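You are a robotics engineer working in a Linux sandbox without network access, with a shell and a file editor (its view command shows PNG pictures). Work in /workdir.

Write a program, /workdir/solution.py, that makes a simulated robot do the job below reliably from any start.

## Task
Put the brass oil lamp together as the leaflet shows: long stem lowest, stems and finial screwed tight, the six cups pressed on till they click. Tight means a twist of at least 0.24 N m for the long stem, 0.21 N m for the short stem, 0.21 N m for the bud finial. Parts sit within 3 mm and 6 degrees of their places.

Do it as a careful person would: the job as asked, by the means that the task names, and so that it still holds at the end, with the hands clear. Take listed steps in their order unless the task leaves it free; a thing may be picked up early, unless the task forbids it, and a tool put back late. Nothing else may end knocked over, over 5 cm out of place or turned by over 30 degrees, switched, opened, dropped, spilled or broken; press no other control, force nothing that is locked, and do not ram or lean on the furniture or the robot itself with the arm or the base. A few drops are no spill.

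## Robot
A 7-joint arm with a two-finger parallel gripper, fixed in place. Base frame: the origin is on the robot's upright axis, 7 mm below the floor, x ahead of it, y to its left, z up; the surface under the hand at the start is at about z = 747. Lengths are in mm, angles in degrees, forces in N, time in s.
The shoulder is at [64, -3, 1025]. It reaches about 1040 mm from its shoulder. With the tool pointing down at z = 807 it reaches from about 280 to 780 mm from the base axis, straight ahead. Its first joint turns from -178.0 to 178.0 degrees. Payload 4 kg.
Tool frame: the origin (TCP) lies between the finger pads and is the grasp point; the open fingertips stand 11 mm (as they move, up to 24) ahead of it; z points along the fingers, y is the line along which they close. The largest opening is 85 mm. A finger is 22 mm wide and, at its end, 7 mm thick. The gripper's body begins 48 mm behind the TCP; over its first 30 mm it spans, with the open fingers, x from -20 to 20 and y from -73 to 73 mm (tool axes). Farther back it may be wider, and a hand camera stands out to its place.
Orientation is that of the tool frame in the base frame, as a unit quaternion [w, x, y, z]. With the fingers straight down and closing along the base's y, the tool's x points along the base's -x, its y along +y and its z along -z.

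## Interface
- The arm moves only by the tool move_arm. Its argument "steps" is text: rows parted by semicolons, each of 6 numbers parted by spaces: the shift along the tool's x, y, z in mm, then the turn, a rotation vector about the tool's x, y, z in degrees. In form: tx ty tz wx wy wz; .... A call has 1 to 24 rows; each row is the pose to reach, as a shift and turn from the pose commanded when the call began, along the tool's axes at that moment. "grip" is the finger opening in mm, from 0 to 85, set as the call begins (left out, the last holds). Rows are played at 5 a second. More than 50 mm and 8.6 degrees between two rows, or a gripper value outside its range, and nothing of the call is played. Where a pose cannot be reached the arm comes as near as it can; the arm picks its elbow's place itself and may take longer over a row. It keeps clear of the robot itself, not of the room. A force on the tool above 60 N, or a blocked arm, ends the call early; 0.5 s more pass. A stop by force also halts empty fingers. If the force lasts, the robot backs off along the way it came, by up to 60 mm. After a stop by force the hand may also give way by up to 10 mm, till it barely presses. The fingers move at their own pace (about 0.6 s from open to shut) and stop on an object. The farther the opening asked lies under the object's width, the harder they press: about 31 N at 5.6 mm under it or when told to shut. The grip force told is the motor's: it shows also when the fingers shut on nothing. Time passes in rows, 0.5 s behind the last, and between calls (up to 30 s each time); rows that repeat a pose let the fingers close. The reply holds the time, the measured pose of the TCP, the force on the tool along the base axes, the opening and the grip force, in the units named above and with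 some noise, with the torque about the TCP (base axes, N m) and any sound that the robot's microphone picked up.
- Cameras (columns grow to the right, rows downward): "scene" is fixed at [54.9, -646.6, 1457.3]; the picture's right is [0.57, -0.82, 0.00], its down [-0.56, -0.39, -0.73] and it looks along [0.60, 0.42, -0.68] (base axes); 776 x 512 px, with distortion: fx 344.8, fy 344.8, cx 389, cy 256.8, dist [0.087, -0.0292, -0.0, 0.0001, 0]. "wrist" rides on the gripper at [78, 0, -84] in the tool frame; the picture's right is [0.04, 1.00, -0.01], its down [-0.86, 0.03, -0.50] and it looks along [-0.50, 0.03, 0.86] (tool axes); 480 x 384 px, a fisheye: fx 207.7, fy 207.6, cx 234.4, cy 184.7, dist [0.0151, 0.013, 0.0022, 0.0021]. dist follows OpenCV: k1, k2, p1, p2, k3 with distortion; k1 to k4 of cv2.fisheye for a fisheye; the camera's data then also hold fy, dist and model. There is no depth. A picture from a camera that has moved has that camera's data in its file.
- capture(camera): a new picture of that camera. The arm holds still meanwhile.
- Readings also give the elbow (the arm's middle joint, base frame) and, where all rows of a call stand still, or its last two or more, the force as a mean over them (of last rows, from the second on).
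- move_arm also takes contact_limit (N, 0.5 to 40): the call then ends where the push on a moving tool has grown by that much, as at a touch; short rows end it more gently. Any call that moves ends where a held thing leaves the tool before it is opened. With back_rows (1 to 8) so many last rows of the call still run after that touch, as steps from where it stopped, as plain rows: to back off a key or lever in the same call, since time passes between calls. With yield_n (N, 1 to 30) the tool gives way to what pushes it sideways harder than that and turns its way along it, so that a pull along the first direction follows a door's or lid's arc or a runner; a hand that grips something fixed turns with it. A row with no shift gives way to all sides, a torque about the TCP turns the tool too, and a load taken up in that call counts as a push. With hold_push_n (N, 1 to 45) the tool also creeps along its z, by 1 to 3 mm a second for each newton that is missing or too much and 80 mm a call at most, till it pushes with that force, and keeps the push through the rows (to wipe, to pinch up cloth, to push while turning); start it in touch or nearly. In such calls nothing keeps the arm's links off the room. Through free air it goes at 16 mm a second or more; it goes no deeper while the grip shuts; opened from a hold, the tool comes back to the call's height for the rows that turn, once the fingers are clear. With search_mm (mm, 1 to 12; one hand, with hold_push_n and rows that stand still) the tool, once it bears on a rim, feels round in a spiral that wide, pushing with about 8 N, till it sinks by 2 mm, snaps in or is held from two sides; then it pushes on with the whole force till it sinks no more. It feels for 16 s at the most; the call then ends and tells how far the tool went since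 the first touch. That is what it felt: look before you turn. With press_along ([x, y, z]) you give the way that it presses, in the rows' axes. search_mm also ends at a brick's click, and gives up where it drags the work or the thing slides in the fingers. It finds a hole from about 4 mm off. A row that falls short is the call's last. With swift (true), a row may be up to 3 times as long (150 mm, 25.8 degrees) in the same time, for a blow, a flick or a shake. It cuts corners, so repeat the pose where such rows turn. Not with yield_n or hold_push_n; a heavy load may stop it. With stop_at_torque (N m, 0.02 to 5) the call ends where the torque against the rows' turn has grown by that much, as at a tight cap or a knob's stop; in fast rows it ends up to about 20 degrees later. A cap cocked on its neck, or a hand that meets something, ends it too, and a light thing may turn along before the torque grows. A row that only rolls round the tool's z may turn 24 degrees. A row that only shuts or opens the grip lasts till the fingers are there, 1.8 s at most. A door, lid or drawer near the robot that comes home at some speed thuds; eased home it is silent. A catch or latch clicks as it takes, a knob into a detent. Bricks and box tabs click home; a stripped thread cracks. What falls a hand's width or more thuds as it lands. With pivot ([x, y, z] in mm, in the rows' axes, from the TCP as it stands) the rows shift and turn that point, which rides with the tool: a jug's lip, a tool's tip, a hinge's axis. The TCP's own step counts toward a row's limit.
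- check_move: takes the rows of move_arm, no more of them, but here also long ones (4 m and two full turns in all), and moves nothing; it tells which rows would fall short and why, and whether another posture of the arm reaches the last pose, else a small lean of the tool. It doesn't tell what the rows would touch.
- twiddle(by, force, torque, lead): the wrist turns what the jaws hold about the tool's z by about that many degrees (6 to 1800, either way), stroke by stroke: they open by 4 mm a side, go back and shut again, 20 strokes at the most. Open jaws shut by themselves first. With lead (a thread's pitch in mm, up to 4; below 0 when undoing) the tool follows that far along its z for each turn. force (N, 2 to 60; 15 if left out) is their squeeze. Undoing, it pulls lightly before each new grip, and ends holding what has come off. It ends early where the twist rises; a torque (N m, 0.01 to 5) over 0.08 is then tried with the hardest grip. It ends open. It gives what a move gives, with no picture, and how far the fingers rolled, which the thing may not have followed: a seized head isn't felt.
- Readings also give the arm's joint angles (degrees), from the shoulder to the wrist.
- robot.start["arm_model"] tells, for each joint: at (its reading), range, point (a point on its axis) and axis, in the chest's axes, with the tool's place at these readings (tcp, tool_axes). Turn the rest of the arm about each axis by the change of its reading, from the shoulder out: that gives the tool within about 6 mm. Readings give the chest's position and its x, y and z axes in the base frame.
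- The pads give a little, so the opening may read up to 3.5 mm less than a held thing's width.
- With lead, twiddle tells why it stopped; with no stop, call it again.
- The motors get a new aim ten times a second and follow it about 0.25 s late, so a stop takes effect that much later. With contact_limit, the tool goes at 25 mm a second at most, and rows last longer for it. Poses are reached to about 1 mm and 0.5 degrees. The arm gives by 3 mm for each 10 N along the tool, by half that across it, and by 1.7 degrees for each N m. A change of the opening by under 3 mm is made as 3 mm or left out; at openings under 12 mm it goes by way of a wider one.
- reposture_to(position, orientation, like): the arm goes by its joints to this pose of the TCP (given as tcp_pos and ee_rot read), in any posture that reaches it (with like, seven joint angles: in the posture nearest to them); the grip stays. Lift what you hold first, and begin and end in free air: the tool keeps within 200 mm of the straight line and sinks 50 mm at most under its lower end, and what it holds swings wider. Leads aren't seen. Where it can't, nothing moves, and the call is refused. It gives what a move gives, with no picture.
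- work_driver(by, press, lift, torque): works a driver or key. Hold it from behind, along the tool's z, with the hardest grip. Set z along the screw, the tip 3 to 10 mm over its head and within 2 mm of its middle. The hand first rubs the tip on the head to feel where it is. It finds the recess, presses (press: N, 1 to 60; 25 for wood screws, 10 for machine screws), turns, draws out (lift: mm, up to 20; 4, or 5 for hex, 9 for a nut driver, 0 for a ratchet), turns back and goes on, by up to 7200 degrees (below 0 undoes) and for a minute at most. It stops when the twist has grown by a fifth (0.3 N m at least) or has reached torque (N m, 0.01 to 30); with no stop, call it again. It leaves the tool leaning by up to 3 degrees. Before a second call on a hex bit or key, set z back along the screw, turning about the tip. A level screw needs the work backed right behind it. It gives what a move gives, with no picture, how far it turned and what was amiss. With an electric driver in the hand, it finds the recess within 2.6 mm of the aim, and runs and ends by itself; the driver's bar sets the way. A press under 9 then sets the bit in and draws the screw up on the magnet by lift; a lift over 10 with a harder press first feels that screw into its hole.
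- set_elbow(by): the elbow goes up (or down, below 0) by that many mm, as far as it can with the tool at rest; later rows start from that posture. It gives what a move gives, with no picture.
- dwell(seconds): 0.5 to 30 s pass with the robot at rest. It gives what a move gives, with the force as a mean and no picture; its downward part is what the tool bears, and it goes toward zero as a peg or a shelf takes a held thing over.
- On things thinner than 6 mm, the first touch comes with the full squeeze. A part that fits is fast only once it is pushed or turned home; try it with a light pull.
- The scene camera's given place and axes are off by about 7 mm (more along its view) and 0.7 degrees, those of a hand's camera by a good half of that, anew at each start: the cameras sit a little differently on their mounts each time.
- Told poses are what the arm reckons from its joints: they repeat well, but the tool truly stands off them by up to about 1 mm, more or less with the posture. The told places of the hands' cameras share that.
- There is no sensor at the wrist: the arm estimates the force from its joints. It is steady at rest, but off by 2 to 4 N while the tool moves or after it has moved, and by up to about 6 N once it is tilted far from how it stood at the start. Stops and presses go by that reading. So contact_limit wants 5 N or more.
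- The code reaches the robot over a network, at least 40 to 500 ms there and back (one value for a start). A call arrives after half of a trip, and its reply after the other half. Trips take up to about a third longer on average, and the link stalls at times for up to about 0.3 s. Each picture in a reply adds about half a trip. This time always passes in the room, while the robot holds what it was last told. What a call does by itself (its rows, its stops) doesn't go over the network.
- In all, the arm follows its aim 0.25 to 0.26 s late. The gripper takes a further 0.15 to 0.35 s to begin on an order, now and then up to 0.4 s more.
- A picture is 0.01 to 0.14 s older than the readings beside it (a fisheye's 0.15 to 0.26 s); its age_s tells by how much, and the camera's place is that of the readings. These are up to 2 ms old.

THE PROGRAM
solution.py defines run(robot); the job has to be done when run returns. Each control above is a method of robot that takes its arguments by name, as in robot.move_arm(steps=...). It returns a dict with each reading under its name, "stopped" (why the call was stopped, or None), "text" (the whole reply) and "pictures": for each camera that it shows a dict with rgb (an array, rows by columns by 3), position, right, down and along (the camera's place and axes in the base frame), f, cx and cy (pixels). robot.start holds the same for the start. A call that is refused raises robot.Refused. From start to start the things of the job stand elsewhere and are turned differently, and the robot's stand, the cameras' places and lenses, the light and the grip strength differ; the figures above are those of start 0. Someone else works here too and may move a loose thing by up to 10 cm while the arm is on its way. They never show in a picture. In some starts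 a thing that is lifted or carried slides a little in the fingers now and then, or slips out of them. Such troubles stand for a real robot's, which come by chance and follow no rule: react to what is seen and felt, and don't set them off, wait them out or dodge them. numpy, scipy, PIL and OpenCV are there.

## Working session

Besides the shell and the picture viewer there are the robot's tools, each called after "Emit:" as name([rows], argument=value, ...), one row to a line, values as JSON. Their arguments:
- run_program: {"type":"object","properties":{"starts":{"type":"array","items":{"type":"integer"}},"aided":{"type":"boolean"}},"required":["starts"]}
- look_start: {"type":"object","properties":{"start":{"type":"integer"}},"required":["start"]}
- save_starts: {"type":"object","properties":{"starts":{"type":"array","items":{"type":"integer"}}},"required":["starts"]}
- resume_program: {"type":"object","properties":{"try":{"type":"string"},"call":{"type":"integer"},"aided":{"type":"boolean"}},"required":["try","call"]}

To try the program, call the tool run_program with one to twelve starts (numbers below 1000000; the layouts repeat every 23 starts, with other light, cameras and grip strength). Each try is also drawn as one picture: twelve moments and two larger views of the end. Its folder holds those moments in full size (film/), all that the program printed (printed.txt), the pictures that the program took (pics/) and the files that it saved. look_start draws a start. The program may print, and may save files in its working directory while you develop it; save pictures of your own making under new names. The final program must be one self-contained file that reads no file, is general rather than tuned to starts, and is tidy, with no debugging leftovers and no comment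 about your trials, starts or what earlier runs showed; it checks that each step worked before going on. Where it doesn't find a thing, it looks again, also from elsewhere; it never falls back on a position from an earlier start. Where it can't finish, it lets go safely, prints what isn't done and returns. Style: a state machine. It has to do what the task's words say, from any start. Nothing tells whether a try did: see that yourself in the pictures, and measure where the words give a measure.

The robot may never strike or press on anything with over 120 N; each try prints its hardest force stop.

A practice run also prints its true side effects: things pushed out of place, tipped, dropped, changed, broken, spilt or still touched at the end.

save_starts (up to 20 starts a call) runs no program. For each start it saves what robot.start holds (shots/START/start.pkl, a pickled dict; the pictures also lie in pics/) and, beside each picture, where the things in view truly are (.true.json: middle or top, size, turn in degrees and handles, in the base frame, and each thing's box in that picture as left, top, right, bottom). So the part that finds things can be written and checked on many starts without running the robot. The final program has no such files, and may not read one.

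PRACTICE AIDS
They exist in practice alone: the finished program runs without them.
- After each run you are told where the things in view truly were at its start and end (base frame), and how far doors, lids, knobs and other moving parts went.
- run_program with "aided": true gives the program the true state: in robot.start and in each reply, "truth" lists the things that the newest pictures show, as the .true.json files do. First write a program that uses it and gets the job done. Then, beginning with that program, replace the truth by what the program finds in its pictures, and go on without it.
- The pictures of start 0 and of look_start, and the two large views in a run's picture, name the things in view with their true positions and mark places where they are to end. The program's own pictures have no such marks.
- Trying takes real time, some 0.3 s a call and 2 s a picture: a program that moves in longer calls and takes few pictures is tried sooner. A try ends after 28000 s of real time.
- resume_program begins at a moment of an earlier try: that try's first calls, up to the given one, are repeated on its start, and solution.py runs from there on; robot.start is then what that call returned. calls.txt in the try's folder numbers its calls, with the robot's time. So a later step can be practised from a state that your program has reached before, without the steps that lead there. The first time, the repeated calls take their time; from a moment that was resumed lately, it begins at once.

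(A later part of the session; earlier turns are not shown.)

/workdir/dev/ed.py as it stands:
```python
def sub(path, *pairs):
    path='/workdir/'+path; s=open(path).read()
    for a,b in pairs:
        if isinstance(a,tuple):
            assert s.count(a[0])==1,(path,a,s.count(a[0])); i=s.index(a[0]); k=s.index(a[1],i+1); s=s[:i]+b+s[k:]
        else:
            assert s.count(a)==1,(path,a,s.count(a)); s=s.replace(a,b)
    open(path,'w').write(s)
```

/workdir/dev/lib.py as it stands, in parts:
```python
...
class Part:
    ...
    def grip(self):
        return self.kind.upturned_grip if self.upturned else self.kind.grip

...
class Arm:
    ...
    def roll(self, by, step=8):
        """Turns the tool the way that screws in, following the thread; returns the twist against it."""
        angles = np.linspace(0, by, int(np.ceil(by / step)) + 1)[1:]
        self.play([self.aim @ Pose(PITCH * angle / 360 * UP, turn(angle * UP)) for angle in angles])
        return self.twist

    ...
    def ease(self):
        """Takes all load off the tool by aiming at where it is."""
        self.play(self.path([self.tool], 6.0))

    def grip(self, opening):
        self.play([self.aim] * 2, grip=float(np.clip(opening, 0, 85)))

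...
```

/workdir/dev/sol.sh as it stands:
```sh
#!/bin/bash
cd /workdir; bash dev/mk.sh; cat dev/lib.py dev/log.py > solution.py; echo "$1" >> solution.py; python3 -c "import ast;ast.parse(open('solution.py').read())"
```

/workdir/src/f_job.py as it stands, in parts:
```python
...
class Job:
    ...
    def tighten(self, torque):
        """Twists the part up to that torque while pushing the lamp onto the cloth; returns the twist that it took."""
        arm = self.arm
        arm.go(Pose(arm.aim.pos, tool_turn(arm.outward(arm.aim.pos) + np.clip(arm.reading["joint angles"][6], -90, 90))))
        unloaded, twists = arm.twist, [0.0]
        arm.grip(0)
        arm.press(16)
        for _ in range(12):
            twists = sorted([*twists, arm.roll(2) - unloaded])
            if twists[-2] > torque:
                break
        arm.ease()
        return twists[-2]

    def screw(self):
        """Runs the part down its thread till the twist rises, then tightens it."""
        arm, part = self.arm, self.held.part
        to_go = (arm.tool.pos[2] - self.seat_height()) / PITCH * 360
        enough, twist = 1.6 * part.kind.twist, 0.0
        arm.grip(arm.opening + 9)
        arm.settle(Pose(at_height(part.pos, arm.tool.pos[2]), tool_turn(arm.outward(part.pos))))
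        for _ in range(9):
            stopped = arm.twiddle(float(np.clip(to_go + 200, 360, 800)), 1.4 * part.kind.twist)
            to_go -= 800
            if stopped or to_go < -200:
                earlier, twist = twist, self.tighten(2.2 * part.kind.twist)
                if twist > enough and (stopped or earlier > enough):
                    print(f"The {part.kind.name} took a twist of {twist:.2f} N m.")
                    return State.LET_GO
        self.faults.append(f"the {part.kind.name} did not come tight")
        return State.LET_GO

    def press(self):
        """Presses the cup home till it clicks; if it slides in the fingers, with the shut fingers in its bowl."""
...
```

```bash
cd /workdir && paste <(sed 2d runs/030_start33/log.txt | sed 's/over //; s/[],[]//g; s/\.0 / /g') <(sed 2d runs/031_start55/log.txt | sed 's/over //; s/[],[]//g; s/\.0 / /g')
```

```text
-81 149 -20 129	-76 66 -55 -149
base 0.09 0 0.08 0.09 0.12	base 0.11 0.07 0.14 0.06 0.05
16 0.13 14 980.8 -81 149 -19 160 	16 0.19 14 958.5 -76 66 -55 -122 
16 0.05 16 980.8 -81 149 -19 157 	16 0.13 13 958.1 -76 66 -55 -125 
16 0.03 14 980.8 -81 149 -19 154 	16 0.08 14 958.1 -76 66 -55 -129 
16 -0.01 16 980.8 -81 149 -19 151 	16 0.05 13 958 -76 66 -55 -132 
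16 -0.01 16 980.7 -81 149 -19 148 	16 0.1 11 958 -76 66 -55 -135 
16 0.1 15 980.7 -81 149 -19 145 	16 0.27 11 957.9 -76 66 -55 -137 
16 0.1 16 980.7 -81 149 -19 142 	16 0.33 11 957.9 -76 66 -55 -140 
16 0.07 17 980.7 -81 149 -19 139 	16 0.42 10 957.7 -76 66 -55 -143 
16 0.26 15 980.7 -81 149 -19 136 	16 0.38 12 957.7 -76 66 -55 -146 
16 0.42 15 980.7 -81 149 -20 135 	16 0.32 11 957.6 -76 66 -55 -148 
16 0.51 16 980.7 -81 149 -20 132 	16 0.42 10 957.5 -76 66 -56 -150 
16 0.6 15 980.7 -81 149 -20 129 	16 0.68 13 957.2 -76 66 -57 -151 
16 0.65 16 980.7 -81 148 -21 128 	16 0.55 11 956.8 -76 66 -58 -150 
16 0.63 14 980.7 -81 148 -22 126 	16 0.42 10 956.4 -76 65 -57 -151 
16 0.68 13 980.7 -81 147 -23 125 	16 0.24 8 956 -76 65 -57 -151 
16 0.75 15 980.6 -81 146 -24 125 	16 0.43 8 955.6 -76 65 -57 -151 
16 0.78 11 980.4 -81 146 -25 125 	16 0.36 8 955 -76 65 -58 -150 
16 0.66 12 980.2 -81 146 -25 124 	16 0.24 7 954.7 -76 65 -58 -150 
16 0.72 12 980 -81 145 -24 124 	16 0.08 8 954.4 -76 65 -58 -151 
16 0.62 14 979.8 -81 145 -25 124 	16 0.17 6 954.1 -76 65 -58 -151 
16 0.46 12 979.7 -81 145 -25 124 	16 0.44 8 954 -76 65 -58 -151 
16 0.42 10 979.5 -81 145 -25 123 	16 0.5 6 953.8 -76 65 -58 -151 
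16 0.29 11 979.3 -81 145 -25 123 	16 0.46 6 953.8 -76 65 -59 -152 
16 0.1 14 979.2 -81 145 -25 123 	16 0.54 6 953.7 -76 65 -60 -153 
16 0.13 13 979 -81 145 -25 123 	16 0.7 5 953.5 -76 64 -60 -152 
16 0.41 14 978.9 -81 145 -26 124 	16 0.48 5 953.2 -76 64 -60 -153 
16 0.78 11 978.7 -81 145 -26 123 	16 0.5 4 953 -76 64 -60 -153 
16 0.63 11 978.4 -81 145 -27 123 	16 0.26 3 952.8 -76 64 -60 -154 
base 0.13 0.07 0.11 0.02 -0.03	base 0.22 0.23 0.19 0 0.09
26 0.41 23 981.4 -81 144 -26 123 	26 -0.01 15 953.7 -76 64 -60 -153 
26 0.37 23 981 -81 144 -26 123 	26 0.04 14 952.8 -76 64 -60 -153 
26 0.23 22 980.5 -81 144 -26 123 	26 0.33 14 952.3 -76 64 -60 -153 
26 0.19 19 979.9 -81 144 -26 122 	26 0.57 13 951.7 -76 64 -60 -154 
26 0.12 20 979.4 -81 144 -26 122 	26 0.58 11 951.2 -76 64 -61 -153 
26 0.17 20 979.2 -81 144 -26 122 	26 0.53 10 950.6 -76 64 -61 -154 
26 0.58 20 978.9 -81 144 -26 122 	26 0.6 10 950.1 -76 64 -61 -154 
26 0.91 19 978.5 -81 144 -27 123 	26 0.31 10 949.8 -76 64 -61 -154 
26 0.69 18 978.2 -81 144 -27 122 	26 0.3 9 949.3 -76 64 -62 -153 
26 0.56 20 977.9 -81 144 -28 122 	26 0.36 8 948.7 -76 64 -62 -153 
26 0.56 19 977.6 -81 144 -28 122 	26 0.05 8 948.2 -76 64 -62 -153 
26 0.54 17 977.2 -81 143 -27 122 	26 0.27 7 948.1 -76 64 -62 -153 
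26 0.57 18 976.9 -81 143 -27 121 	26 0.16 8 947.8 -76 64 -62 -153 
26 0.45 18 976.6 -81 143 -28 122 	26 0.35 9 947.7 -76 63 -61 -154 
base 0.24 0.2 0.14 0.12 0.16	base 0.1 0.17 0.31 0.02 0.13
38 0.37 35 979.3 -81 143 -28 122 	38 0.17 15 953.9 -76 63 -61 -154 
38 0.39 35 978 -81 143 -28 122 	38 0.19 13 953.1 -76 63 -61 -154 
38 0.4 33 977 -81 143 -28 122 	38 -0.05 13 952.1 -76 63 -61 -154 
38 0.39 31 976 -81 143 -28 122 	38 0.39 12 951.6 -76 63 -61 -154 
38 0.35 30 975.4 -81 143 -28 122 	38 0.58 11 951.3 -76 63 -61 -154 
38 0.37 29 974.5 -81 143 -28 122 	38 0.55 11 950.9 -76 63 -61 -154 
38 0.35 27 973.7 -81 143 -28 122 	38 0.44 10 950.4 -76 63 -62 -154 
38 0.68 28 973.4 -81 143 -28 121 	38 0.48 10 950 -77 64 -62 -154 
38 0.79 26 973.1 -81 143 -28 121 	38 0.32 11 949.5 -77 64 -62 -154 
38 0.61 26 972.3 -81 143 -29 122 	38 0.34 9 949.2 -77 64 -62 -155 
38 0.61 24 971.7 -81 143 -29 121 	38 0.09 9 948.8 -77 64 -62 -155 
38 0.57 25 971.2 -81 143 -29 121 	38 0.27 8 948.3 -77 64 -62 -155 
38 0.55 24 970.8 -81 143 -29 121 	38 -0.07 8 948 -77 64 -62 -155 
38 0.56 23 970.3 -81 142 -29 121 	38 0.28 8 947.9 -77 64 -62 -155 
```

```bash
cd /workdir && python3 - <<'E'
exec(open('dev/ed.py').read())
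sub('src/f_job.py',
(("        unloaded, twists = arm.twist","    def screw"),'''        unloaded, twists = np.mean([arm.roll(3) for _ in range(4)]), [0.0, 0.0]
        arm.grip(0)
        arm.press(15)
        while len(twists) < 18 and np.mean(twists[-3:]) < torque:
            twists.append(arm.roll(3) - unloaded)
        arm.ease()
        return np.convolve(twists, np.ones(3) / 3).max()

'''),
("enough, twist = 1.6 *","enough, twist = 1.45 *"),
("self.tighten(2.2 *","self.tighten(2.5 *"),
)
E
bash dev/sol.sh "DROP=0.55; LIMIT=3200"
```

```text
(no output)
```

Emit:
run_program(starts=[57,58,59], aided=true)

```text
start 57: the program ran to its end; ended at 2189 s after 1234 calls; force stops 0; side effects: none; picture: runs/032_start57/film.png
truly, at the start (base frame, mm): lamp foot middle [336.0, -542.0, 766.0], turned -135.0 degrees; drip pan middle [603.0, -465.0, 742.0], turned -131.0 degrees; branch ring middle [371.0, -283.0, 742.0], turned 178.0 degrees; crown dish middle [234.0, -680.0, 742.0], turned -121.0 degrees; long stem middle [288.0, -800.0, 777.0], turned -122.0 degrees; short stem middle [467.0, -224.0, 769.0], turned -110.0 degrees; bud finial middle [713.0, -315.0, 761.0], turned -175.0 degrees; oil cup middle [276.0, -730.0, 746.0], turned -113.0 degrees; oil cup middle [107.0, -517.0, 746.0], turned -137.0 degrees; oil cup middle [109.0, -650.0, 746.0], turned -123.0 degrees; oil cup middle [167.0, -580.0, 746.0], turned -153.0 degrees; oil cup middle [265.0, -401.0, 746.0], turned -173.0 degrees; oil cup middle [29.0, -689.0, 746.0], turned -114.0 degrees
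truly, at the end (base frame, mm): lamp foot middle [302.0, -464.0, 766.0], turned -166.0 degrees; drip pan middle [302.0, -465.0, 781.0], turned -16.0 degrees; branch ring middle [302.0, -465.0, 860.0], turned 89.0 degrees; crown dish middle [302.0, -464.0, 923.0], turned -118.0 degrees; long stem middle [302.0, -464.0, 834.0], turned 152.0 degrees; bud finial middle [302.0, -464.0, 959.0], turned -132.0 degrees; oil cup middle [246.0, -431.0, 870.0], turned 23.0 degrees; oil cup middle [245.0, -496.0, 870.0], turned 35.0 degrees; oil cup middle [359.0, -433.0, 870.0], turned -34.0 degrees; oil cup middle [300.0, -530.0, 870.0], turned -166.0 degrees; oil cup middle [357.0, -498.0, 870.0], turned -77.0 degrees; oil cup middle [303.0, -400.0, 870.0], turned 35.0 degrees
SET_DOWN: test drop
PICK: test drop
PICK: the drip pan lies upside down and offers no grip
PICK: the drip pan lies upside down and offers no grip
PICK: the drip pan lies upside down and offers no grip
ALIGN: test drop
PICK: the drip pan lies upside down and offers no grip
ALIGN: test drop
PICK: the drip pan lies upside down and offers no grip
ALIGN: test drop
PICK: the drip pan lies upside down and offers no grip
PICK: the drip pan lies upside down and offers no grip
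PICK: the drip pan lies upside down and offers no grip
PICK: the drip pan lies upside down and offers no grip
PICK: the drip pan lies upside down and offers no grip
PICK: the drip pan lies upside down and offers no grip
PICK: the drip pan lies upside down and offers no grip
PICK: the drip pan lies upside down and offers no grip
PICK: the drip pan lies upside down and offers no grip
PICK: the drip pan lies upside down and offers no grip
ALIGN: test drop
The long stem took a twist of 0.69 N m.
ALIGN: test drop
SET_DOWN: test drop
SET_DOWN: stopped in row 1: the held thing left the tool; the commanded pose is now the measured one
The short stem took a twist of 0.55 N m.
The bud finial took a twist of 0.54 N m.
ALIGN: test drop
ALIGN: test drop
ALIGN: test drop
ALIGN: test drop
ALIGN: test drop
ALIGN: test drop
ALIGN: test drop
The lamp is put together.

start 58: the program ran to its end; ended at 1590 s after 896 calls; force stops 0; side effects: none; picture: runs/032_start58/film.png
truly, at the start (base frame, mm): lamp foot middle [675.0, 133.0, 771.0], turned -94.0 degrees; drip pan middle [625.0, 327.0, 746.0], turned -109.0 degrees; branch ring middle [826.0, 355.0, 746.0], turned -100.0 degrees; crown dish middle [569.0, -219.0, 746.0], turned -66.0 degrees; long stem middle [619.0, 513.0, 782.0], turned -114.0 degrees; short stem middle [820.0, 460.0, 774.0], turned -84.0 degrees; bud finial middle [724.0, -123.0, 765.0], turned -127.0 degrees; oil cup middle [555.0, 2.0, 751.0], turned -83.0 degrees; oil cup middle [490.0, -26.0, 751.0], turned -147.0 degrees; oil cup middle [509.0, -80.0, 751.0], turned -130.0 degrees; oil cup middle [618.0, -18.0, 751.0], turned -100.0 degrees; oil cup middle [630.0, -101.0, 751.0], turned -87.0 degrees; oil cup middle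 [727.0, -68.0, 751.0], turned -130.0 degrees
truly, at the end (base frame, mm): lamp foot middle [556.0, 167.0, 771.0], turned -95.0 degrees; drip pan middle [557.0, 167.0, 786.0], turned 62.0 degrees; branch ring middle [556.0, 167.0, 867.0], turned -166.0 degrees; crown dish middle [556.0, 167.0, 931.0], turned 96.0 degrees; long stem middle [556.0, 167.0, 841.0], turned 126.0 degrees; short stem middle [556.0, 167.0, 913.0], turned 51.0 degrees; bud finial middle [556.0, 167.0, 968.0], turned -60.0 degrees; oil cup middle [603.0, 119.0, 877.0], turned 145.0 degrees; oil cup middle [575.0, 231.0, 877.0], turned -30.0 degrees; oil cup middle [510.0, 214.0, 877.0], turned 49.0 degrees; oil cup middle [621.0, 183.0, 877.0], turned -116.0 degrees; oil cup middle [538.0, 103.0, 877.0], turned 144.0 degrees; oil cup middle [492.0, 150.0, 877.0], turned 164.0 degrees
ALIGN: test drop
PICK: the drip pan lies upside down and offers no grip
PICK: the drip pan lies upside down and offers no grip
PICK: the drip pan lies upside down and offers no grip
PICK: the drip pan lies upside down and offers no grip
PICK: the drip pan lies upside down and offers no grip
PICK: the drip pan lies upside down and offers no grip
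PICK: the drip pan lies upside down and offers no grip
PICK: the drip pan lies upside down and offers no grip
PICK: the drip pan lies upside down and offers no grip
ALIGN: test drop
PICK: the drip pan lies upside down and offers no grip
ALIGN: test drop
PICK: the drip pan lies upside down and offers no grip
ALIGN: test drop
The long stem took a twist of 0.72 N m.
SET_DOWN: test drop
ALIGN: test drop
The short stem took a twist of 0.58 N m.
ALIGN: test drop
ALIGN: test drop
ALIGN: test drop
The bud finial took a twist of 0.61 N m.
ALIGN: test drop
ALIGN: test drop
ALIGN: test drop
The lamp is put together.

start 59: the program crashed; ended at 3200 s after 2026 calls; force stops 0; side effects: oil cup4 is still touched; picture: runs/032_start59/film.png
truly, at the start (base frame, mm): lamp foot middle [704.0, 123.0, 779.0], turned -111.0 degrees; drip pan middle [829.0, 312.0, 753.0], turned -120.0 degrees; branch ring middle [687.0, 370.0, 753.0], turned 167.0 degrees; crown dish middle [745.0, -24.0, 753.0], turned -80.0 degrees; long stem middle [676.0, -172.0, 791.0], turned -91.0 degrees; short stem middle [811.0, 467.0, 783.0], turned -145.0 degrees; bud finial middle [513.0, 321.0, 773.0], turned -78.0 degrees; oil cup middle [517.0, 50.0, 758.0], turned -99.0 degrees; oil cup middle [532.0, -71.0, 758.0], turned -131.0 degrees; oil cup middle [437.0, -140.0, 758.0], turned -115.0 degrees; oil cup middle [592.0, 6.0, 758.0], turned -91.0 degrees; oil cup middle [649.0, -115.0, 758.0], turned -87.0 degrees; oil cup middle [521.0, -169.0, 758.0], turned -77.0 degrees
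truly, at the end (base frame, mm): lamp foot middle [545.0, 212.0, 779.0], turned -89.0 degrees; drip pan middle [546.0, 211.0, 795.0], turned -118.0 degrees; branch ring middle [546.0, 212.0, 878.0], turned 148.0 degrees; crown dish middle [545.0, 211.0, 945.0], turned -58.0 degrees; long stem middle [545.0, 212.0, 851.0], turned -45.0 degrees; short stem middle [545.0, 212.0, 926.0], turned 90.0 degrees; oil cup middle [607.0, 244.0, 889.0], turned -60.0 degrees; oil cup middle [549.0, 280.0, 889.0], turned 55.0 degrees; oil cup middle [543.0, 143.0, 889.0], turned 139.0 degrees; oil cup middle [486.0, 251.0, 909.0], turned 52.0 degrees; oil cup middle [488.0, 248.0, 889.0], turned 97.0 degrees
SET_DOWN: test drop
PICK: the drip pan lies upside down and offers no grip
PICK: the drip pan lies upside down and offers no grip
ALIGN: test drop
PICK: the long stem is no longer in its place
The long stem took a twist of 0.83 N m.
SET_DOWN: test drop
ALIGN: test drop
SET_DOWN: test drop
ALIGN: test drop
The short stem took a twist of 0.60 N m.
The bud finial took a twist of 0.65 N m.
ALIGN: test drop
ALIGN: test drop
ALIGN: test drop
ALIGN: test drop
ALIGN: test drop
SET_DOWN: test drop
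ALIGN: test drop
ALIGN: test drop
ALIGN: test drop
INSERT: the oil cup would not go on
INSERT: the oil cup would not go on
INSERT: the oil cup would not go on
ALIGN: test drop
ALIGN: test drop
INSERT: the oil cup would not go on
ALIGN: test drop
PICK: the oil cup is no longer in its place
ALIGN: test drop
Traceback (most recent call last):
  File "solution.py", line 1688, in run
    j.run()
    ~~~~~^^
  File "solution.py", line 1169, in run
    state = getattr(self, state.name.lower())()
  File "solution.py", line 1639, in g
    try: o=f()
           ~^^
  File "solution.py", line 1450, in insert
    height = arm.work_down(home - 9)
  File "solution.py", line 746, in work_down
    if not self.creep(to):
           ~~~~~~~~~~^^^^
  File "solution.py", line 1662, in g
    if j.arm.reading['t']>LIMIT: raise RuntimeError('too long')
                                 ^^^^^^^^^^^^^^^^^^^^^^^^^^^^^^
RuntimeError: too long
```

```bash
cd /workdir; for r in 57 58 59; do echo == $r; grep "DROPPED\|missing\|INSERT TROUBLE" runs/032_start$r/log.txt | sed 's/array//g; s/missing \[\]//; s/  */ /g' | grep -v "lying \[('drip pan', 180" | cut -c1-210; done
```

```text
== 57
 44.4 lying [] truly [] #14
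 70.5 DROPPED oil cup from 70
 84.2 lying [('oil cup', 63, ([ 157.9, -384. , 752.2]))] truly [('oil cup', 62, [158.0, -383.0, 749.0])] #20
 112.7 DROPPED drip pan from 54
 124.9 lying [('oil cup', 63, ([ 157.9, -384. , 752.2])), ('drip pan', 180, ([ 604.1, -464.8, 744.5]))] truly [('oil cup', 62, [158.0, -383.0, 749.0])] #29
 138.6 lying [('oil cup', 63, ([ 157.9, -384. , 752.2])), ('drip pan', 180, ([ 602.5, -464. , 744.5]))] truly [('oil cup', 62, [158.0, -383.0, 749.0])] #33
 168.7 lying [('oil cup', 63, ([ 157.9, -384. , 752.2])), ('drip pan', 180, ([ 601.3, -464. , 744.5]))] truly [('oil cup', 62, [158.0, -383.0, 749.0])] #43
 182.9 lying [('oil cup', 63, ([ 158.4, -383.7, 752.2]))] truly [('oil cup', 62, [158.0, -383.0, 749.0])] #47
 200.7 DROPPED drip pan from 113
 212.2 lying [('oil cup', 63, ([ 158.4, -383.7, 752.2])), ('drip pan', 180, ([ 480.7, -457.8, 744.5]))] truly [('oil cup', 62, [158.0, -383.0, 749.0])] #53
 225.8 lying [('oil cup', 63, ([ 158.4, -383.7, 752.2]))] truly [('oil cup', 62, [158.0, -383.0, 749.0])] #57
 242.0 DROPPED drip pan from 124
 254.4 lying [('oil cup', 63, ([ 158.4, -383.7, 752.2])), ('drip pan', 180, ([ 487.8, -438.6, 744.5]))] truly [('oil cup', 62, [158.0, -383.0, 749.0])] #63
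 268.8 lying [('oil cup', 63, ([ 158.4, -383.7, 752.2]))] truly [('oil cup', 62, [158.0, -383.0, 749.0])] #67
 285.6 DROPPED drip pan from 123
 298.0 lying [('oil cup', 63, ([ 158.4, -383.7, 752.2])), ('drip pan', 180, ([ 431.1, -435.7, 744.5]))] truly [('oil cup', 62, [158.0, -383.0, 749.0])] #73
 312.5 lying [('oil cup', 63, ([ 158.4, -383.7, 752.2])), ('drip pan', 180, ([ 429.7, -434.2, 744.5]))] truly [('oil cup', 62, [158.0, -383.0, 749.0])] #77
 327.0 lying [('oil cup', 63, ([ 158.4, -383.7, 752.2])), ('drip pan', 180, ([ 427.5, -433.1, 744.5]))] truly [('oil cup', 62, [158.0, -383.0, 749.0])] #81
 340.9 lying [('oil cup', 63, ([ 158.4, -383.7, 752.2])), ('drip pan', 180, ([ 427.9, -433.2, 744.5]))] truly [('oil cup', 62, [158.0, -383.0, 749.0])] #85
 354.9 lying [('oil cup', 63, ([ 158.4, -383.7, 752.2])), ('drip pan', 180, ([ 428.2, -433.4, 744.5]))] truly [('oil cup', 62, [158.0, -383.0, 749.0])] #89
 368.9 lying [('oil cup', 63, ([ 158.4, -383.7, 752.2])), ('drip pan', 180, ([ 428.4, -433. , 744.5]))] truly [('oil cup', 62, [158.0, -383.0, 749.0])] #93
 383.0 lying [('oil cup', 63, ([ 158.4, -383.7, 752.2])), ('drip pan', 180, ([ 428.4, -433.4, 744.5]))] truly [('oil cup', 62, [158.0, -383.0, 749.0])] #97
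 397.0 lying [('oil cup', 63, ([ 158.4, -383.7, 752.2])), ('drip pan', 180, ([ 428.8, -434. , 744.5]))] truly [('oil cup', 62, [158.0, -383.0, 749.0])] #101
 410.8 lying [('oil cup', 63, ([ 158.4, -383.7, 752.2])), ('drip pan', 180, ([ 427.8, -433.1, 744.5]))] truly [('oil cup', 62, [158.0, -383.0, 749.0])] #105
 424.6 lying [('oil cup', 63, ([ 158.4, -383.7, 752.2])), ('drip pan', 180, ([ 428. , -433.1, 744.5]))] truly [('oil cup', 62, [158.0, -383.0, 749.0])] #109
 438.6 lying [('oil cup', 63, ([ 158.4, -383.7, 752.2]))] truly [('oil cup', 62, [158.0, -383.0, 749.0])] #113
 521.9 DROPPED long stem from 167
 537.1 lying [('oil cup', 63, ([ 158.4, -383.7, 752.2]))] truly [('oil cup', 62, [158.0, -383.0, 749.0])] #128
 710.5 DROPPED branch ring from 186
 722.5 lying [('oil cup', 63, ([ 158.4, -383.7, 752.2]))] truly [('oil cup', 62, [158.0, -383.0, 749.0])] #138
 739.1 DROPPED branch ring from 45
 752.6 lying [('oil cup', 63, ([ 158.4, -383.7, 752.2]))] truly [('oil cup', 62, [158.0, -383.0, 749.0])] #145
 863.3 lying [('oil cup', 63, ([ 120.6, -400.3, 752.2]))] truly [('oil cup', 63, [120.0, -399.0, 749.0])] #161
 892.0 lying [('oil cup', 63, ([ 120.2, -409.5, 752. ]))] truly [('oil cup', 63, [120.0, -409.0, 749.0])] #168
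 921.4 lying [('oil cup', 63, ([ 110.5, -420.5, 752. ]))] truly [('oil cup', 63, [110.0, -420.0, 749.0])] #175
 954.6 lying [('oil cup', 63, ([ 126.4, -436.7, 752. ]))] truly [('oil cup', 63, [126.0, -436.0, 749.0])] #182
1401.8 DROPPED oil cup from 110
1415.2 lying [('oil cup', 180, ([ 146.3, -551.3, 748.9]))] truly [] #202
1455.5 lying [('oil cup', 63, ([ 148.5, -581.4, 752. ]))] truly [('oil cup', 63, [148.0, -580.0, 749.0])] #209
1563.7 DROPPED oil cup from 99
1576.8 lying [('oil cup', 63, ([ 118.5, -527. , 752.2]))] truly [('oil cup', 65, [118.0, -527.0, 749.0])] #224
1660.8 DROPPED oil cup from 123
1674.0 lying [('oil cup', 63, ([ 163.2, -614.9, 752.2]))] truly [('oil cup', 62, [163.0, -614.0, 749.0])] #236
1718.5 DROPPED oil cup from 144
1732.3 lying [('oil cup', 180, ([ 176.3, -551.9, 748.9]))] truly [('oil cup', 180, [176.0, -552.0, 746.0])] #245
1778.3 lying [('oil cup', 63, ([ 149.5, -579.3, 752. ]))] truly [('oil cup', 65, [149.0, -579.0, 749.0])] #252
1820.1 DROPPED oil cup from 75
1833.0 lying [('oil cup', 63, ([ 149.3, -616.2, 752.2]))] truly [('oil cup', 62, [149.0, -616.0, 749.0])] #261
1869.4 lying [('oil cup', 63, ([ 150.5, -611.7, 752.2]))] truly [('oil cup', 63, [150.0, -611.0, 749.0])] #268
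1946.9 DROPPED oil cup from 93
1960.0 lying [('oil cup', 63, ([ 109.6, -585.5, 752.2]))] truly [('oil cup', 62, [110.0, -585.0, 749.0])] #280
2006.0 DROPPED oil cup from 178
2019.9 lying [('oil cup', 180, ([ 205.8, -480.3, 748.9]))] truly [] #289
2054.9 lying [('oil cup', 63, ([ 118.8, -519.4, 752. ]))] truly [('oil cup', 62, [119.0, -518.0, 749.0])] #296
2086.3 lying [('oil cup', 63, ([ 110.3, -529.8, 752.2]))] truly [('oil cup', 63, [110.0, -529.0, 749.0])] #303
== 58
 41.9 lying [] truly [] #14
 78.5 DROPPED drip pan from 99
 201.2 lying [] truly [] #59
 228.9 DROPPED drip pan from 89
 252.6 lying [] truly [] #72
 267.2 DROPPED drip pan from 143
 292.4 lying [('drip pan', 9, ([546.6, 272.5, 758.7]))] truly [('drip pan', 9, [548.0, 274.0, 753.0])] #82
 369.3 DROPPED long stem from 90
 381.8 lying [('long stem', 90, ([457.4, 465.9, 755.5]))] truly [('long stem', 87, [458.0, 466.0, 754.0])] #98
 580.1 DROPPED branch ring from 80
 592.6 lying [] truly [] #111
 625.0 DROPPED branch ring from 126
 636.4 lying [] truly [] #120
 869.8 DROPPED crown dish from 105
 882.2 lying [] truly [] #139
 899.4 DROPPED crown dish from 106
 912.3 lying [] truly [] #145
 959.0 DROPPED bud finial from 92
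 969.8 lying [] truly [] #154
1234.8 DROPPED oil cup from 103
1247.1 lying [('oil cup', 180, ([584. , 38.7, 752.6]))] truly [('oil cup', 180, [584.0, 38.0, 751.0])] #164
1283.8 lying [('oil cup', 63, ([684.2, 15.2, 755.9]))] truly [('oil cup', 62, [684.0, 15.0, 753.0])] #171
1356.4 DROPPED oil cup from 115
1367.8 lying [] truly [] #183
1527.1 DROPPED oil cup from 190
1540.2 lying [] truly [] #201
== 59
 42.1 lying [] truly [] #14
 98.4 DROPPED drip pan from 61
 150.7 lying [] truly [] #40
 215.8 DROPPED long stem from 115
 244.4 lying [('oil cup', 63, ([ 517.9, -331.6, 762. ])), ('long stem', 90, ([ 763.2, -140.3, 761.6]))] truly [('long stem', 87, [763.0, -140.0, 762.0]), ('oil cup', 62, [519.0, -332.0, 761.0])] #58
 264.6 lying [('oil cup', 63, ([ 517.9, -331.6, 762. ])), ('long stem', 90, ([ 685.3, -125.6, 761.5]))] truly [('long stem', 93, [685.0, -125.0, 761.0]), ('oil cup', 62, [519.0, -332.0, 761.0])] #63
 459.6 DROPPED branch ring from 73
 471.5 lying [('oil cup', 63, ([ 517.9, -331.6, 762. ]))] truly [('oil cup', 62, [519.0, -332.0, 761.0])] #76
 486.6 DROPPED branch ring from 137
 498.4 lying [('oil cup', 63, ([ 517.9, -331.6, 762. ]))] truly [('oil cup', 62, [519.0, -332.0, 761.0])] #82
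 513.9 DROPPED branch ring from 86
 525.8 lying [('oil cup', 63, ([ 517.9, -331.6, 762. ]))] truly [('oil cup', 62, [519.0, -332.0, 761.0])] #88
 625.8 DROPPED short stem from 138
 637.6 lying [] truly [] #103
1121.3 DROPPED oil cup from 102
1133.8 lying [('oil cup', 63, ([593.4, 80.8, 761.9]))] truly [('oil cup', 62, [594.0, 82.0, 761.0])] #123
1165.2 lying [('oil cup', 63, ([598.9, 19.8, 761.7]))] truly [('oil cup', 63, [599.0, 20.0, 761.0])] #130
1232.7 DROPPED oil cup from 143
1245.3 lying [] truly [] #142
1265.0 DROPPED oil cup from 150
1277.8 lying [('oil cup', 180, ([501.5, 106.3, 758.5]))] truly [('oil cup', 180, [503.0, 106.0, 758.0])] #148
1317.2 lying [('oil cup', 63, ([493.3, 20.1, 761.9]))] truly [('oil cup', 63, [493.0, 20.0, 761.0])] #155
1354.0 DROPPED oil cup from 141
1366.6 lying [('oil cup', 180, ([477.2, 123.4, 758.5]))] truly [] #164
1409.5 lying [('oil cup', 63, ([463.2, 32.1, 761.9]))] truly [('oil cup', 62, [464.0, 33.0, 761.0])] #171
1442.0 lying [('oil cup', 63, ([479.4, 19.6, 761.9]))] truly [('oil cup', 62, [480.0, 20.0, 761.0])] #178
1474.7 lying [('oil cup', 63, ([489.1, 20.2, 761.7]))] truly [('oil cup', 62, [490.0, 20.0, 761.0])] #185
1506.2 lying [('oil cup', 63, ([499. , 10.4, 761.9]))] truly [('oil cup', 62, [500.0, 10.0, 761.0])] #192
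1546.3 DROPPED oil cup from 114
1558.7 lying [('oil cup', 180, ([434.8, 32.9, 758.5]))] truly [('oil cup', 180, [437.0, 33.0, 758.0])] #201
1593.9 lying [('oil cup', 63, ([464.1, 28.5, 761.7]))] truly [('oil cup', 62, [464.0, 29.0, 761.0])] #208
1622.2 lying [('oil cup', 63, ([479.3, 19.8, 761.9]))] truly [('oil cup', 62, [479.0, 20.0, 761.0])] #215
1641.0 DROPPED oil cup from 47
1655.0 lying [('oil cup', 63, ([487.8, 21.1, 761.9]))] truly [('oil cup', 62, [488.0, 21.0, 761.0])] #222
1758.9 DROPPED oil cup from 118
1772.1 lying [('oil cup', 180, ([ 617.7, -114.8, 758.5]))] truly [('oil cup', 180, [618.0, -114.0, 758.0])] #237
1801.6 lying [('oil cup', 63, ([ 621.1, -114.7, 761.9]))] truly [('oil cup', 67, [621.0, -114.0, 761.0])] #244
1840.3 DROPPED oil cup from 96
1852.6 lying [('oil cup', 63, ([ 634.2, -163.3, 761.7]))] truly [('oil cup', 62, [635.0, -163.0, 761.0])] #253
1924.5 DROPPED oil cup from 145
1937.0 lying [('oil cup', 180, ([ 674.6, -185.8, 758.5]))] truly [] #265
1967.3 lying [('oil cup', 63, ([ 666.7, -194.7, 761.7]))] truly [('oil cup', 67, [667.0, -194.0, 761.0])] #272
2129.0 INSERT TROUBLE the oil cup would not go on [487. 247.8 926. ] open 42.3
2159.7 lying [] truly [] #285
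2307.8 INSERT TROUBLE the oil cup would not go on [485.9 247.6 925.9] open 42.0
2339.7 lying [] truly [] #295
2487.2 INSERT TROUBLE the oil cup would not go on [486.7 249. 926.2] open 41.6
2519.8 lying [] truly [] #305
2541.2 DROPPED oil cup from 184
2552.4 lying [('oil cup', 180, ([369.9, 352. , 758.5]))] truly [] #311
2589.1 lying [('oil cup', 63, ([434.7, 382.8, 761.9]))] truly [('oil cup', 65, [435.0, 382.0, 761.0])] #318
2628.6 DROPPED oil cup from 99
2640.3 lying [('oil cup', 63, ([402.4, 380.5, 761.9]))] truly [('oil cup', 62, [402.0, 380.0, 761.0])] #327
2805.7 INSERT TROUBLE the oil cup would not go on [489.1 245.9 926.4] open 42.3
2836.7 lying [] truly [] #340
2856.9 DROPPED oil cup from 164
2868.6 lying [('oil cup', 63, ([ 856.8, -122.8, 761.9]))] truly [('oil cup', 158, [474.0, 264.0, 765.0])] #346
2918.7 lying [('oil cup', 63, ([474.4, 264.3, 762. ]))] truly [('oil cup', 158, [474.0, 264.0, 765.0])] #361
2955.8 lying [('oil cup', 180, ([446.7, 389.8, 758.5]))] truly [] #366
2990.2 lying [('oil cup', 63, ([447.9, 394.6, 761.9]))] truly [('oil cup', 62, [449.0, 394.0, 761.0])] #373
3021.3 lying [('oil cup', 63, ([449.8, 408.5, 762. ]))] truly [('oil cup', 62, [450.0, 409.0, 761.0])] #380
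3058.9 DROPPED oil cup from 78
3070.8 lying [('oil cup', 63, ([496.3, 394.4, 762. ]))] truly [('oil cup', 62, [497.0, 394.0, 761.0])] #389
3109.3 lying [('oil cup', 63, ([480.7, 401.1, 761.9]))] truly [('oil cup', 62, [481.0, 401.0, 761.0])] #396
3200.4 INSERT TROUBLE too long [486.5 250.8 930.5] open 42.3
```

```bash
cd /workdir && grep "follow.* lamp " runs/032_start59/log.txt | awk '$1>1050 && $1<2200' | sed 's/  */ /g; s/err(tool).*tilt 0//; s/follow//; s/moved//' | cut -c1-100; grep "^ *[0-9.]* INSERT\|snap" runs/032_start59/log.txt | awk '$1>1050 && $1<2200' | cut -c1-100;  grep -B6 -A3 "SET_DOWN TROUBLE stopped" runs/032_start57/log.txt | cut -c1-160
```

```text
1076.8  #113 lamp True  [-0.3 0.2 0. ] sup 0.93  yaw err [0.0]
1089.0  #116 lamp True  [0.4 0.3 0. ] sup 0.94  yaw err [-0.0]
1133.8  #122 lamp True  [-0.1 -0.3 0. ] sup 0.80  yaw err [0.0]
1165.2  #129 lamp True  [-0.1 0. -0. ] sup 0.81  yaw err [0.3]
1199.7  #135 lamp True  [-0.1 -0. 0. ] sup 0.94  yaw err [0.0]
1245.3  #141 lamp True  [0.2 0.1 0. ] sup 0.85  yaw err [0.2]
1277.8  #147 lamp True  [ 0.1 -0.7 0. ] sup 0.86  yaw err [0.1]
1317.2  #154 lamp True  [-0.1 0.6 -0. ] sup 0.82  yaw err [0.1]
1366.6  #163 lamp True  [-0.1 -0.3 0. ] sup 0.87 
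1409.5  #170 lamp True  [-0.8 -0.1 0. ] sup 0.83  yaw err [0.2]
1442.0  #177 lamp True  [0.2 0.2 0. ] sup 0.80  yaw err [0.2]
1474.7  #184 lamp True  [-0.2 0.4 0. ] sup 0.77  yaw err [0.2]
1506.2  #191 lamp True  [ 0.1 -0.3 0. ] sup 0.84  yaw err [0.5]
1558.7  #200 lamp True  [0.7 0. 0. ] sup 0.83  yaw err [0.0]
1593.9  #207 lamp True  [-0.3 -0.3 0. ] sup 0.86  yaw err [0.2]
1622.2  #214 lamp True  [0. 0.1 0. ] sup 0.83  yaw err [0.6]
1655.0  #221 lamp True  [ 0.1 -0.1 0. ] sup 0.81  yaw err [0.2]
1688.4  #227 lamp True  [0.5 0.3 0. ] sup 0.93  yaw err [-0.0]
1722.0  #230 lamp True  [-0.3 -0.1 0. ] sup 0.88  yaw err [-0.1]
1772.1  #236 lamp True  [-0.5 1.4 0. ] sup 0.97  yaw err [-12.0]
1801.6  #243 lamp True  [-0.3 1. 0. ] sup 0.93  yaw err [28.1]
1852.6  #252 lamp True  [ 0.2 -1.3 0. ] sup 0.87  yaw err [-0.1]
1888.6  #258 lamp True  [ 1. -1.2 0. ] sup 0.92  yaw err [0.0]
1937.0  #264 lamp True  [-0.6 2.9 0. ] sup 0.98 
1967.3  #271 lamp True  [-1.2 2.3 0. ] sup 1.00  yaw err [20.0]
2002.5  #277 lamp True  [ 0.8 -4.3 0. ] sup 0.61  yaw err [0.0]
2159.7  #284 lamp True  [ 0.1 -0.5 -0. ] sup 0.71  yaw err [-0.4]
2177.5  #287 lamp True  [0.1 0.1 0. ] sup 0.63  yaw err [-0.2]
1097.1     ['heard: snap'] [605.8 244.9 910.5]
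1099.8 INSERT [598.3  24.2 910.5  -0.    0.1  37.8] open 42.3 j3,7 [-9.7, 33.4]
1210.6     ['heard: snap'] [605.1 175.7 910.7]
1213.3 INSERT [572.7  17.9 910.7   0.3  -0.2 -17.3] open 41.6 j3,7 [-9.3, -21.6]
1698.4     ['heard: snap'] [546.6 279.8 910.8]
1701.1 INSERT [561.5  29.9 910.8  -0.4  -0.2  91.7] open 42.3 j3,7 [-10.8, 86.0]
1733.3     ['heard: snap'] [544.3 141.5 911.1]
1736.0 INSERT [ 504.7   16.3  911.1    0.2   -0.1 -141.5] open 42.3 j3,7 [36.5, -121.7]
1896.6     ['heard: snap'] [486.9 245.8 910.2]
1899.3 INSERT [492.7  30.  910.2   0.1  -0.1  85.1] open 41.3 j3,7 [-50.3, 57.2]
2129.0 INSERT TROUBLE the oil cup would not go on [487.  247.8 926. ] open 42.3
 921.4    missing [] lying [('oil cup', 63, array([ 110.5, -420.5,  752. ]))] truly [('oil cup', 63, [110.0, -420.0, 749.0])] #175
 921.4 == oil cup False PICK
 925.6    follow #175 oil cup True moved [-0.8 -0.   0. ] sup 0.76 err(tool) [ 0.5  0.1 -3. ] tilt 63
 929.1    lower False [ 108.7 -411.5  768.1] above 0.6 [0.3 0.  0.8]
 932.5 PICK [414.7 -83.2 792.7   0.2   0.1   0.8] open 39.9 j3,7 [15.9, 17.2]
 933.6    hold #177 True err(tool) [ 1.1  0.1 -2.7] tilt 63 
 940.3 SET_DOWN TROUBLE stopped in row 1: the held thing left the tool; the commanded pose is now the measured one [ 108.4 -420.8  781.9] open 3.4
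 944.2 RECOVER [423.3 -83.5 854.3  -0.2   0.1   2.1] open 14.1 j3,7 [19.1, 14.7]
 954.6    follow #181 lamp True moved [-0.  -0.1  0. ] sup 0.90 err(tool) [ 1.2  0.2 -3.2] tilt 0 yaw err [-0.3]
 954.6    follow #181 oil cup True moved [ 0.  -0.1  0. ] sup 1.00 err(tool) [ 0.4  0.6 -2.9] tilt 0
```

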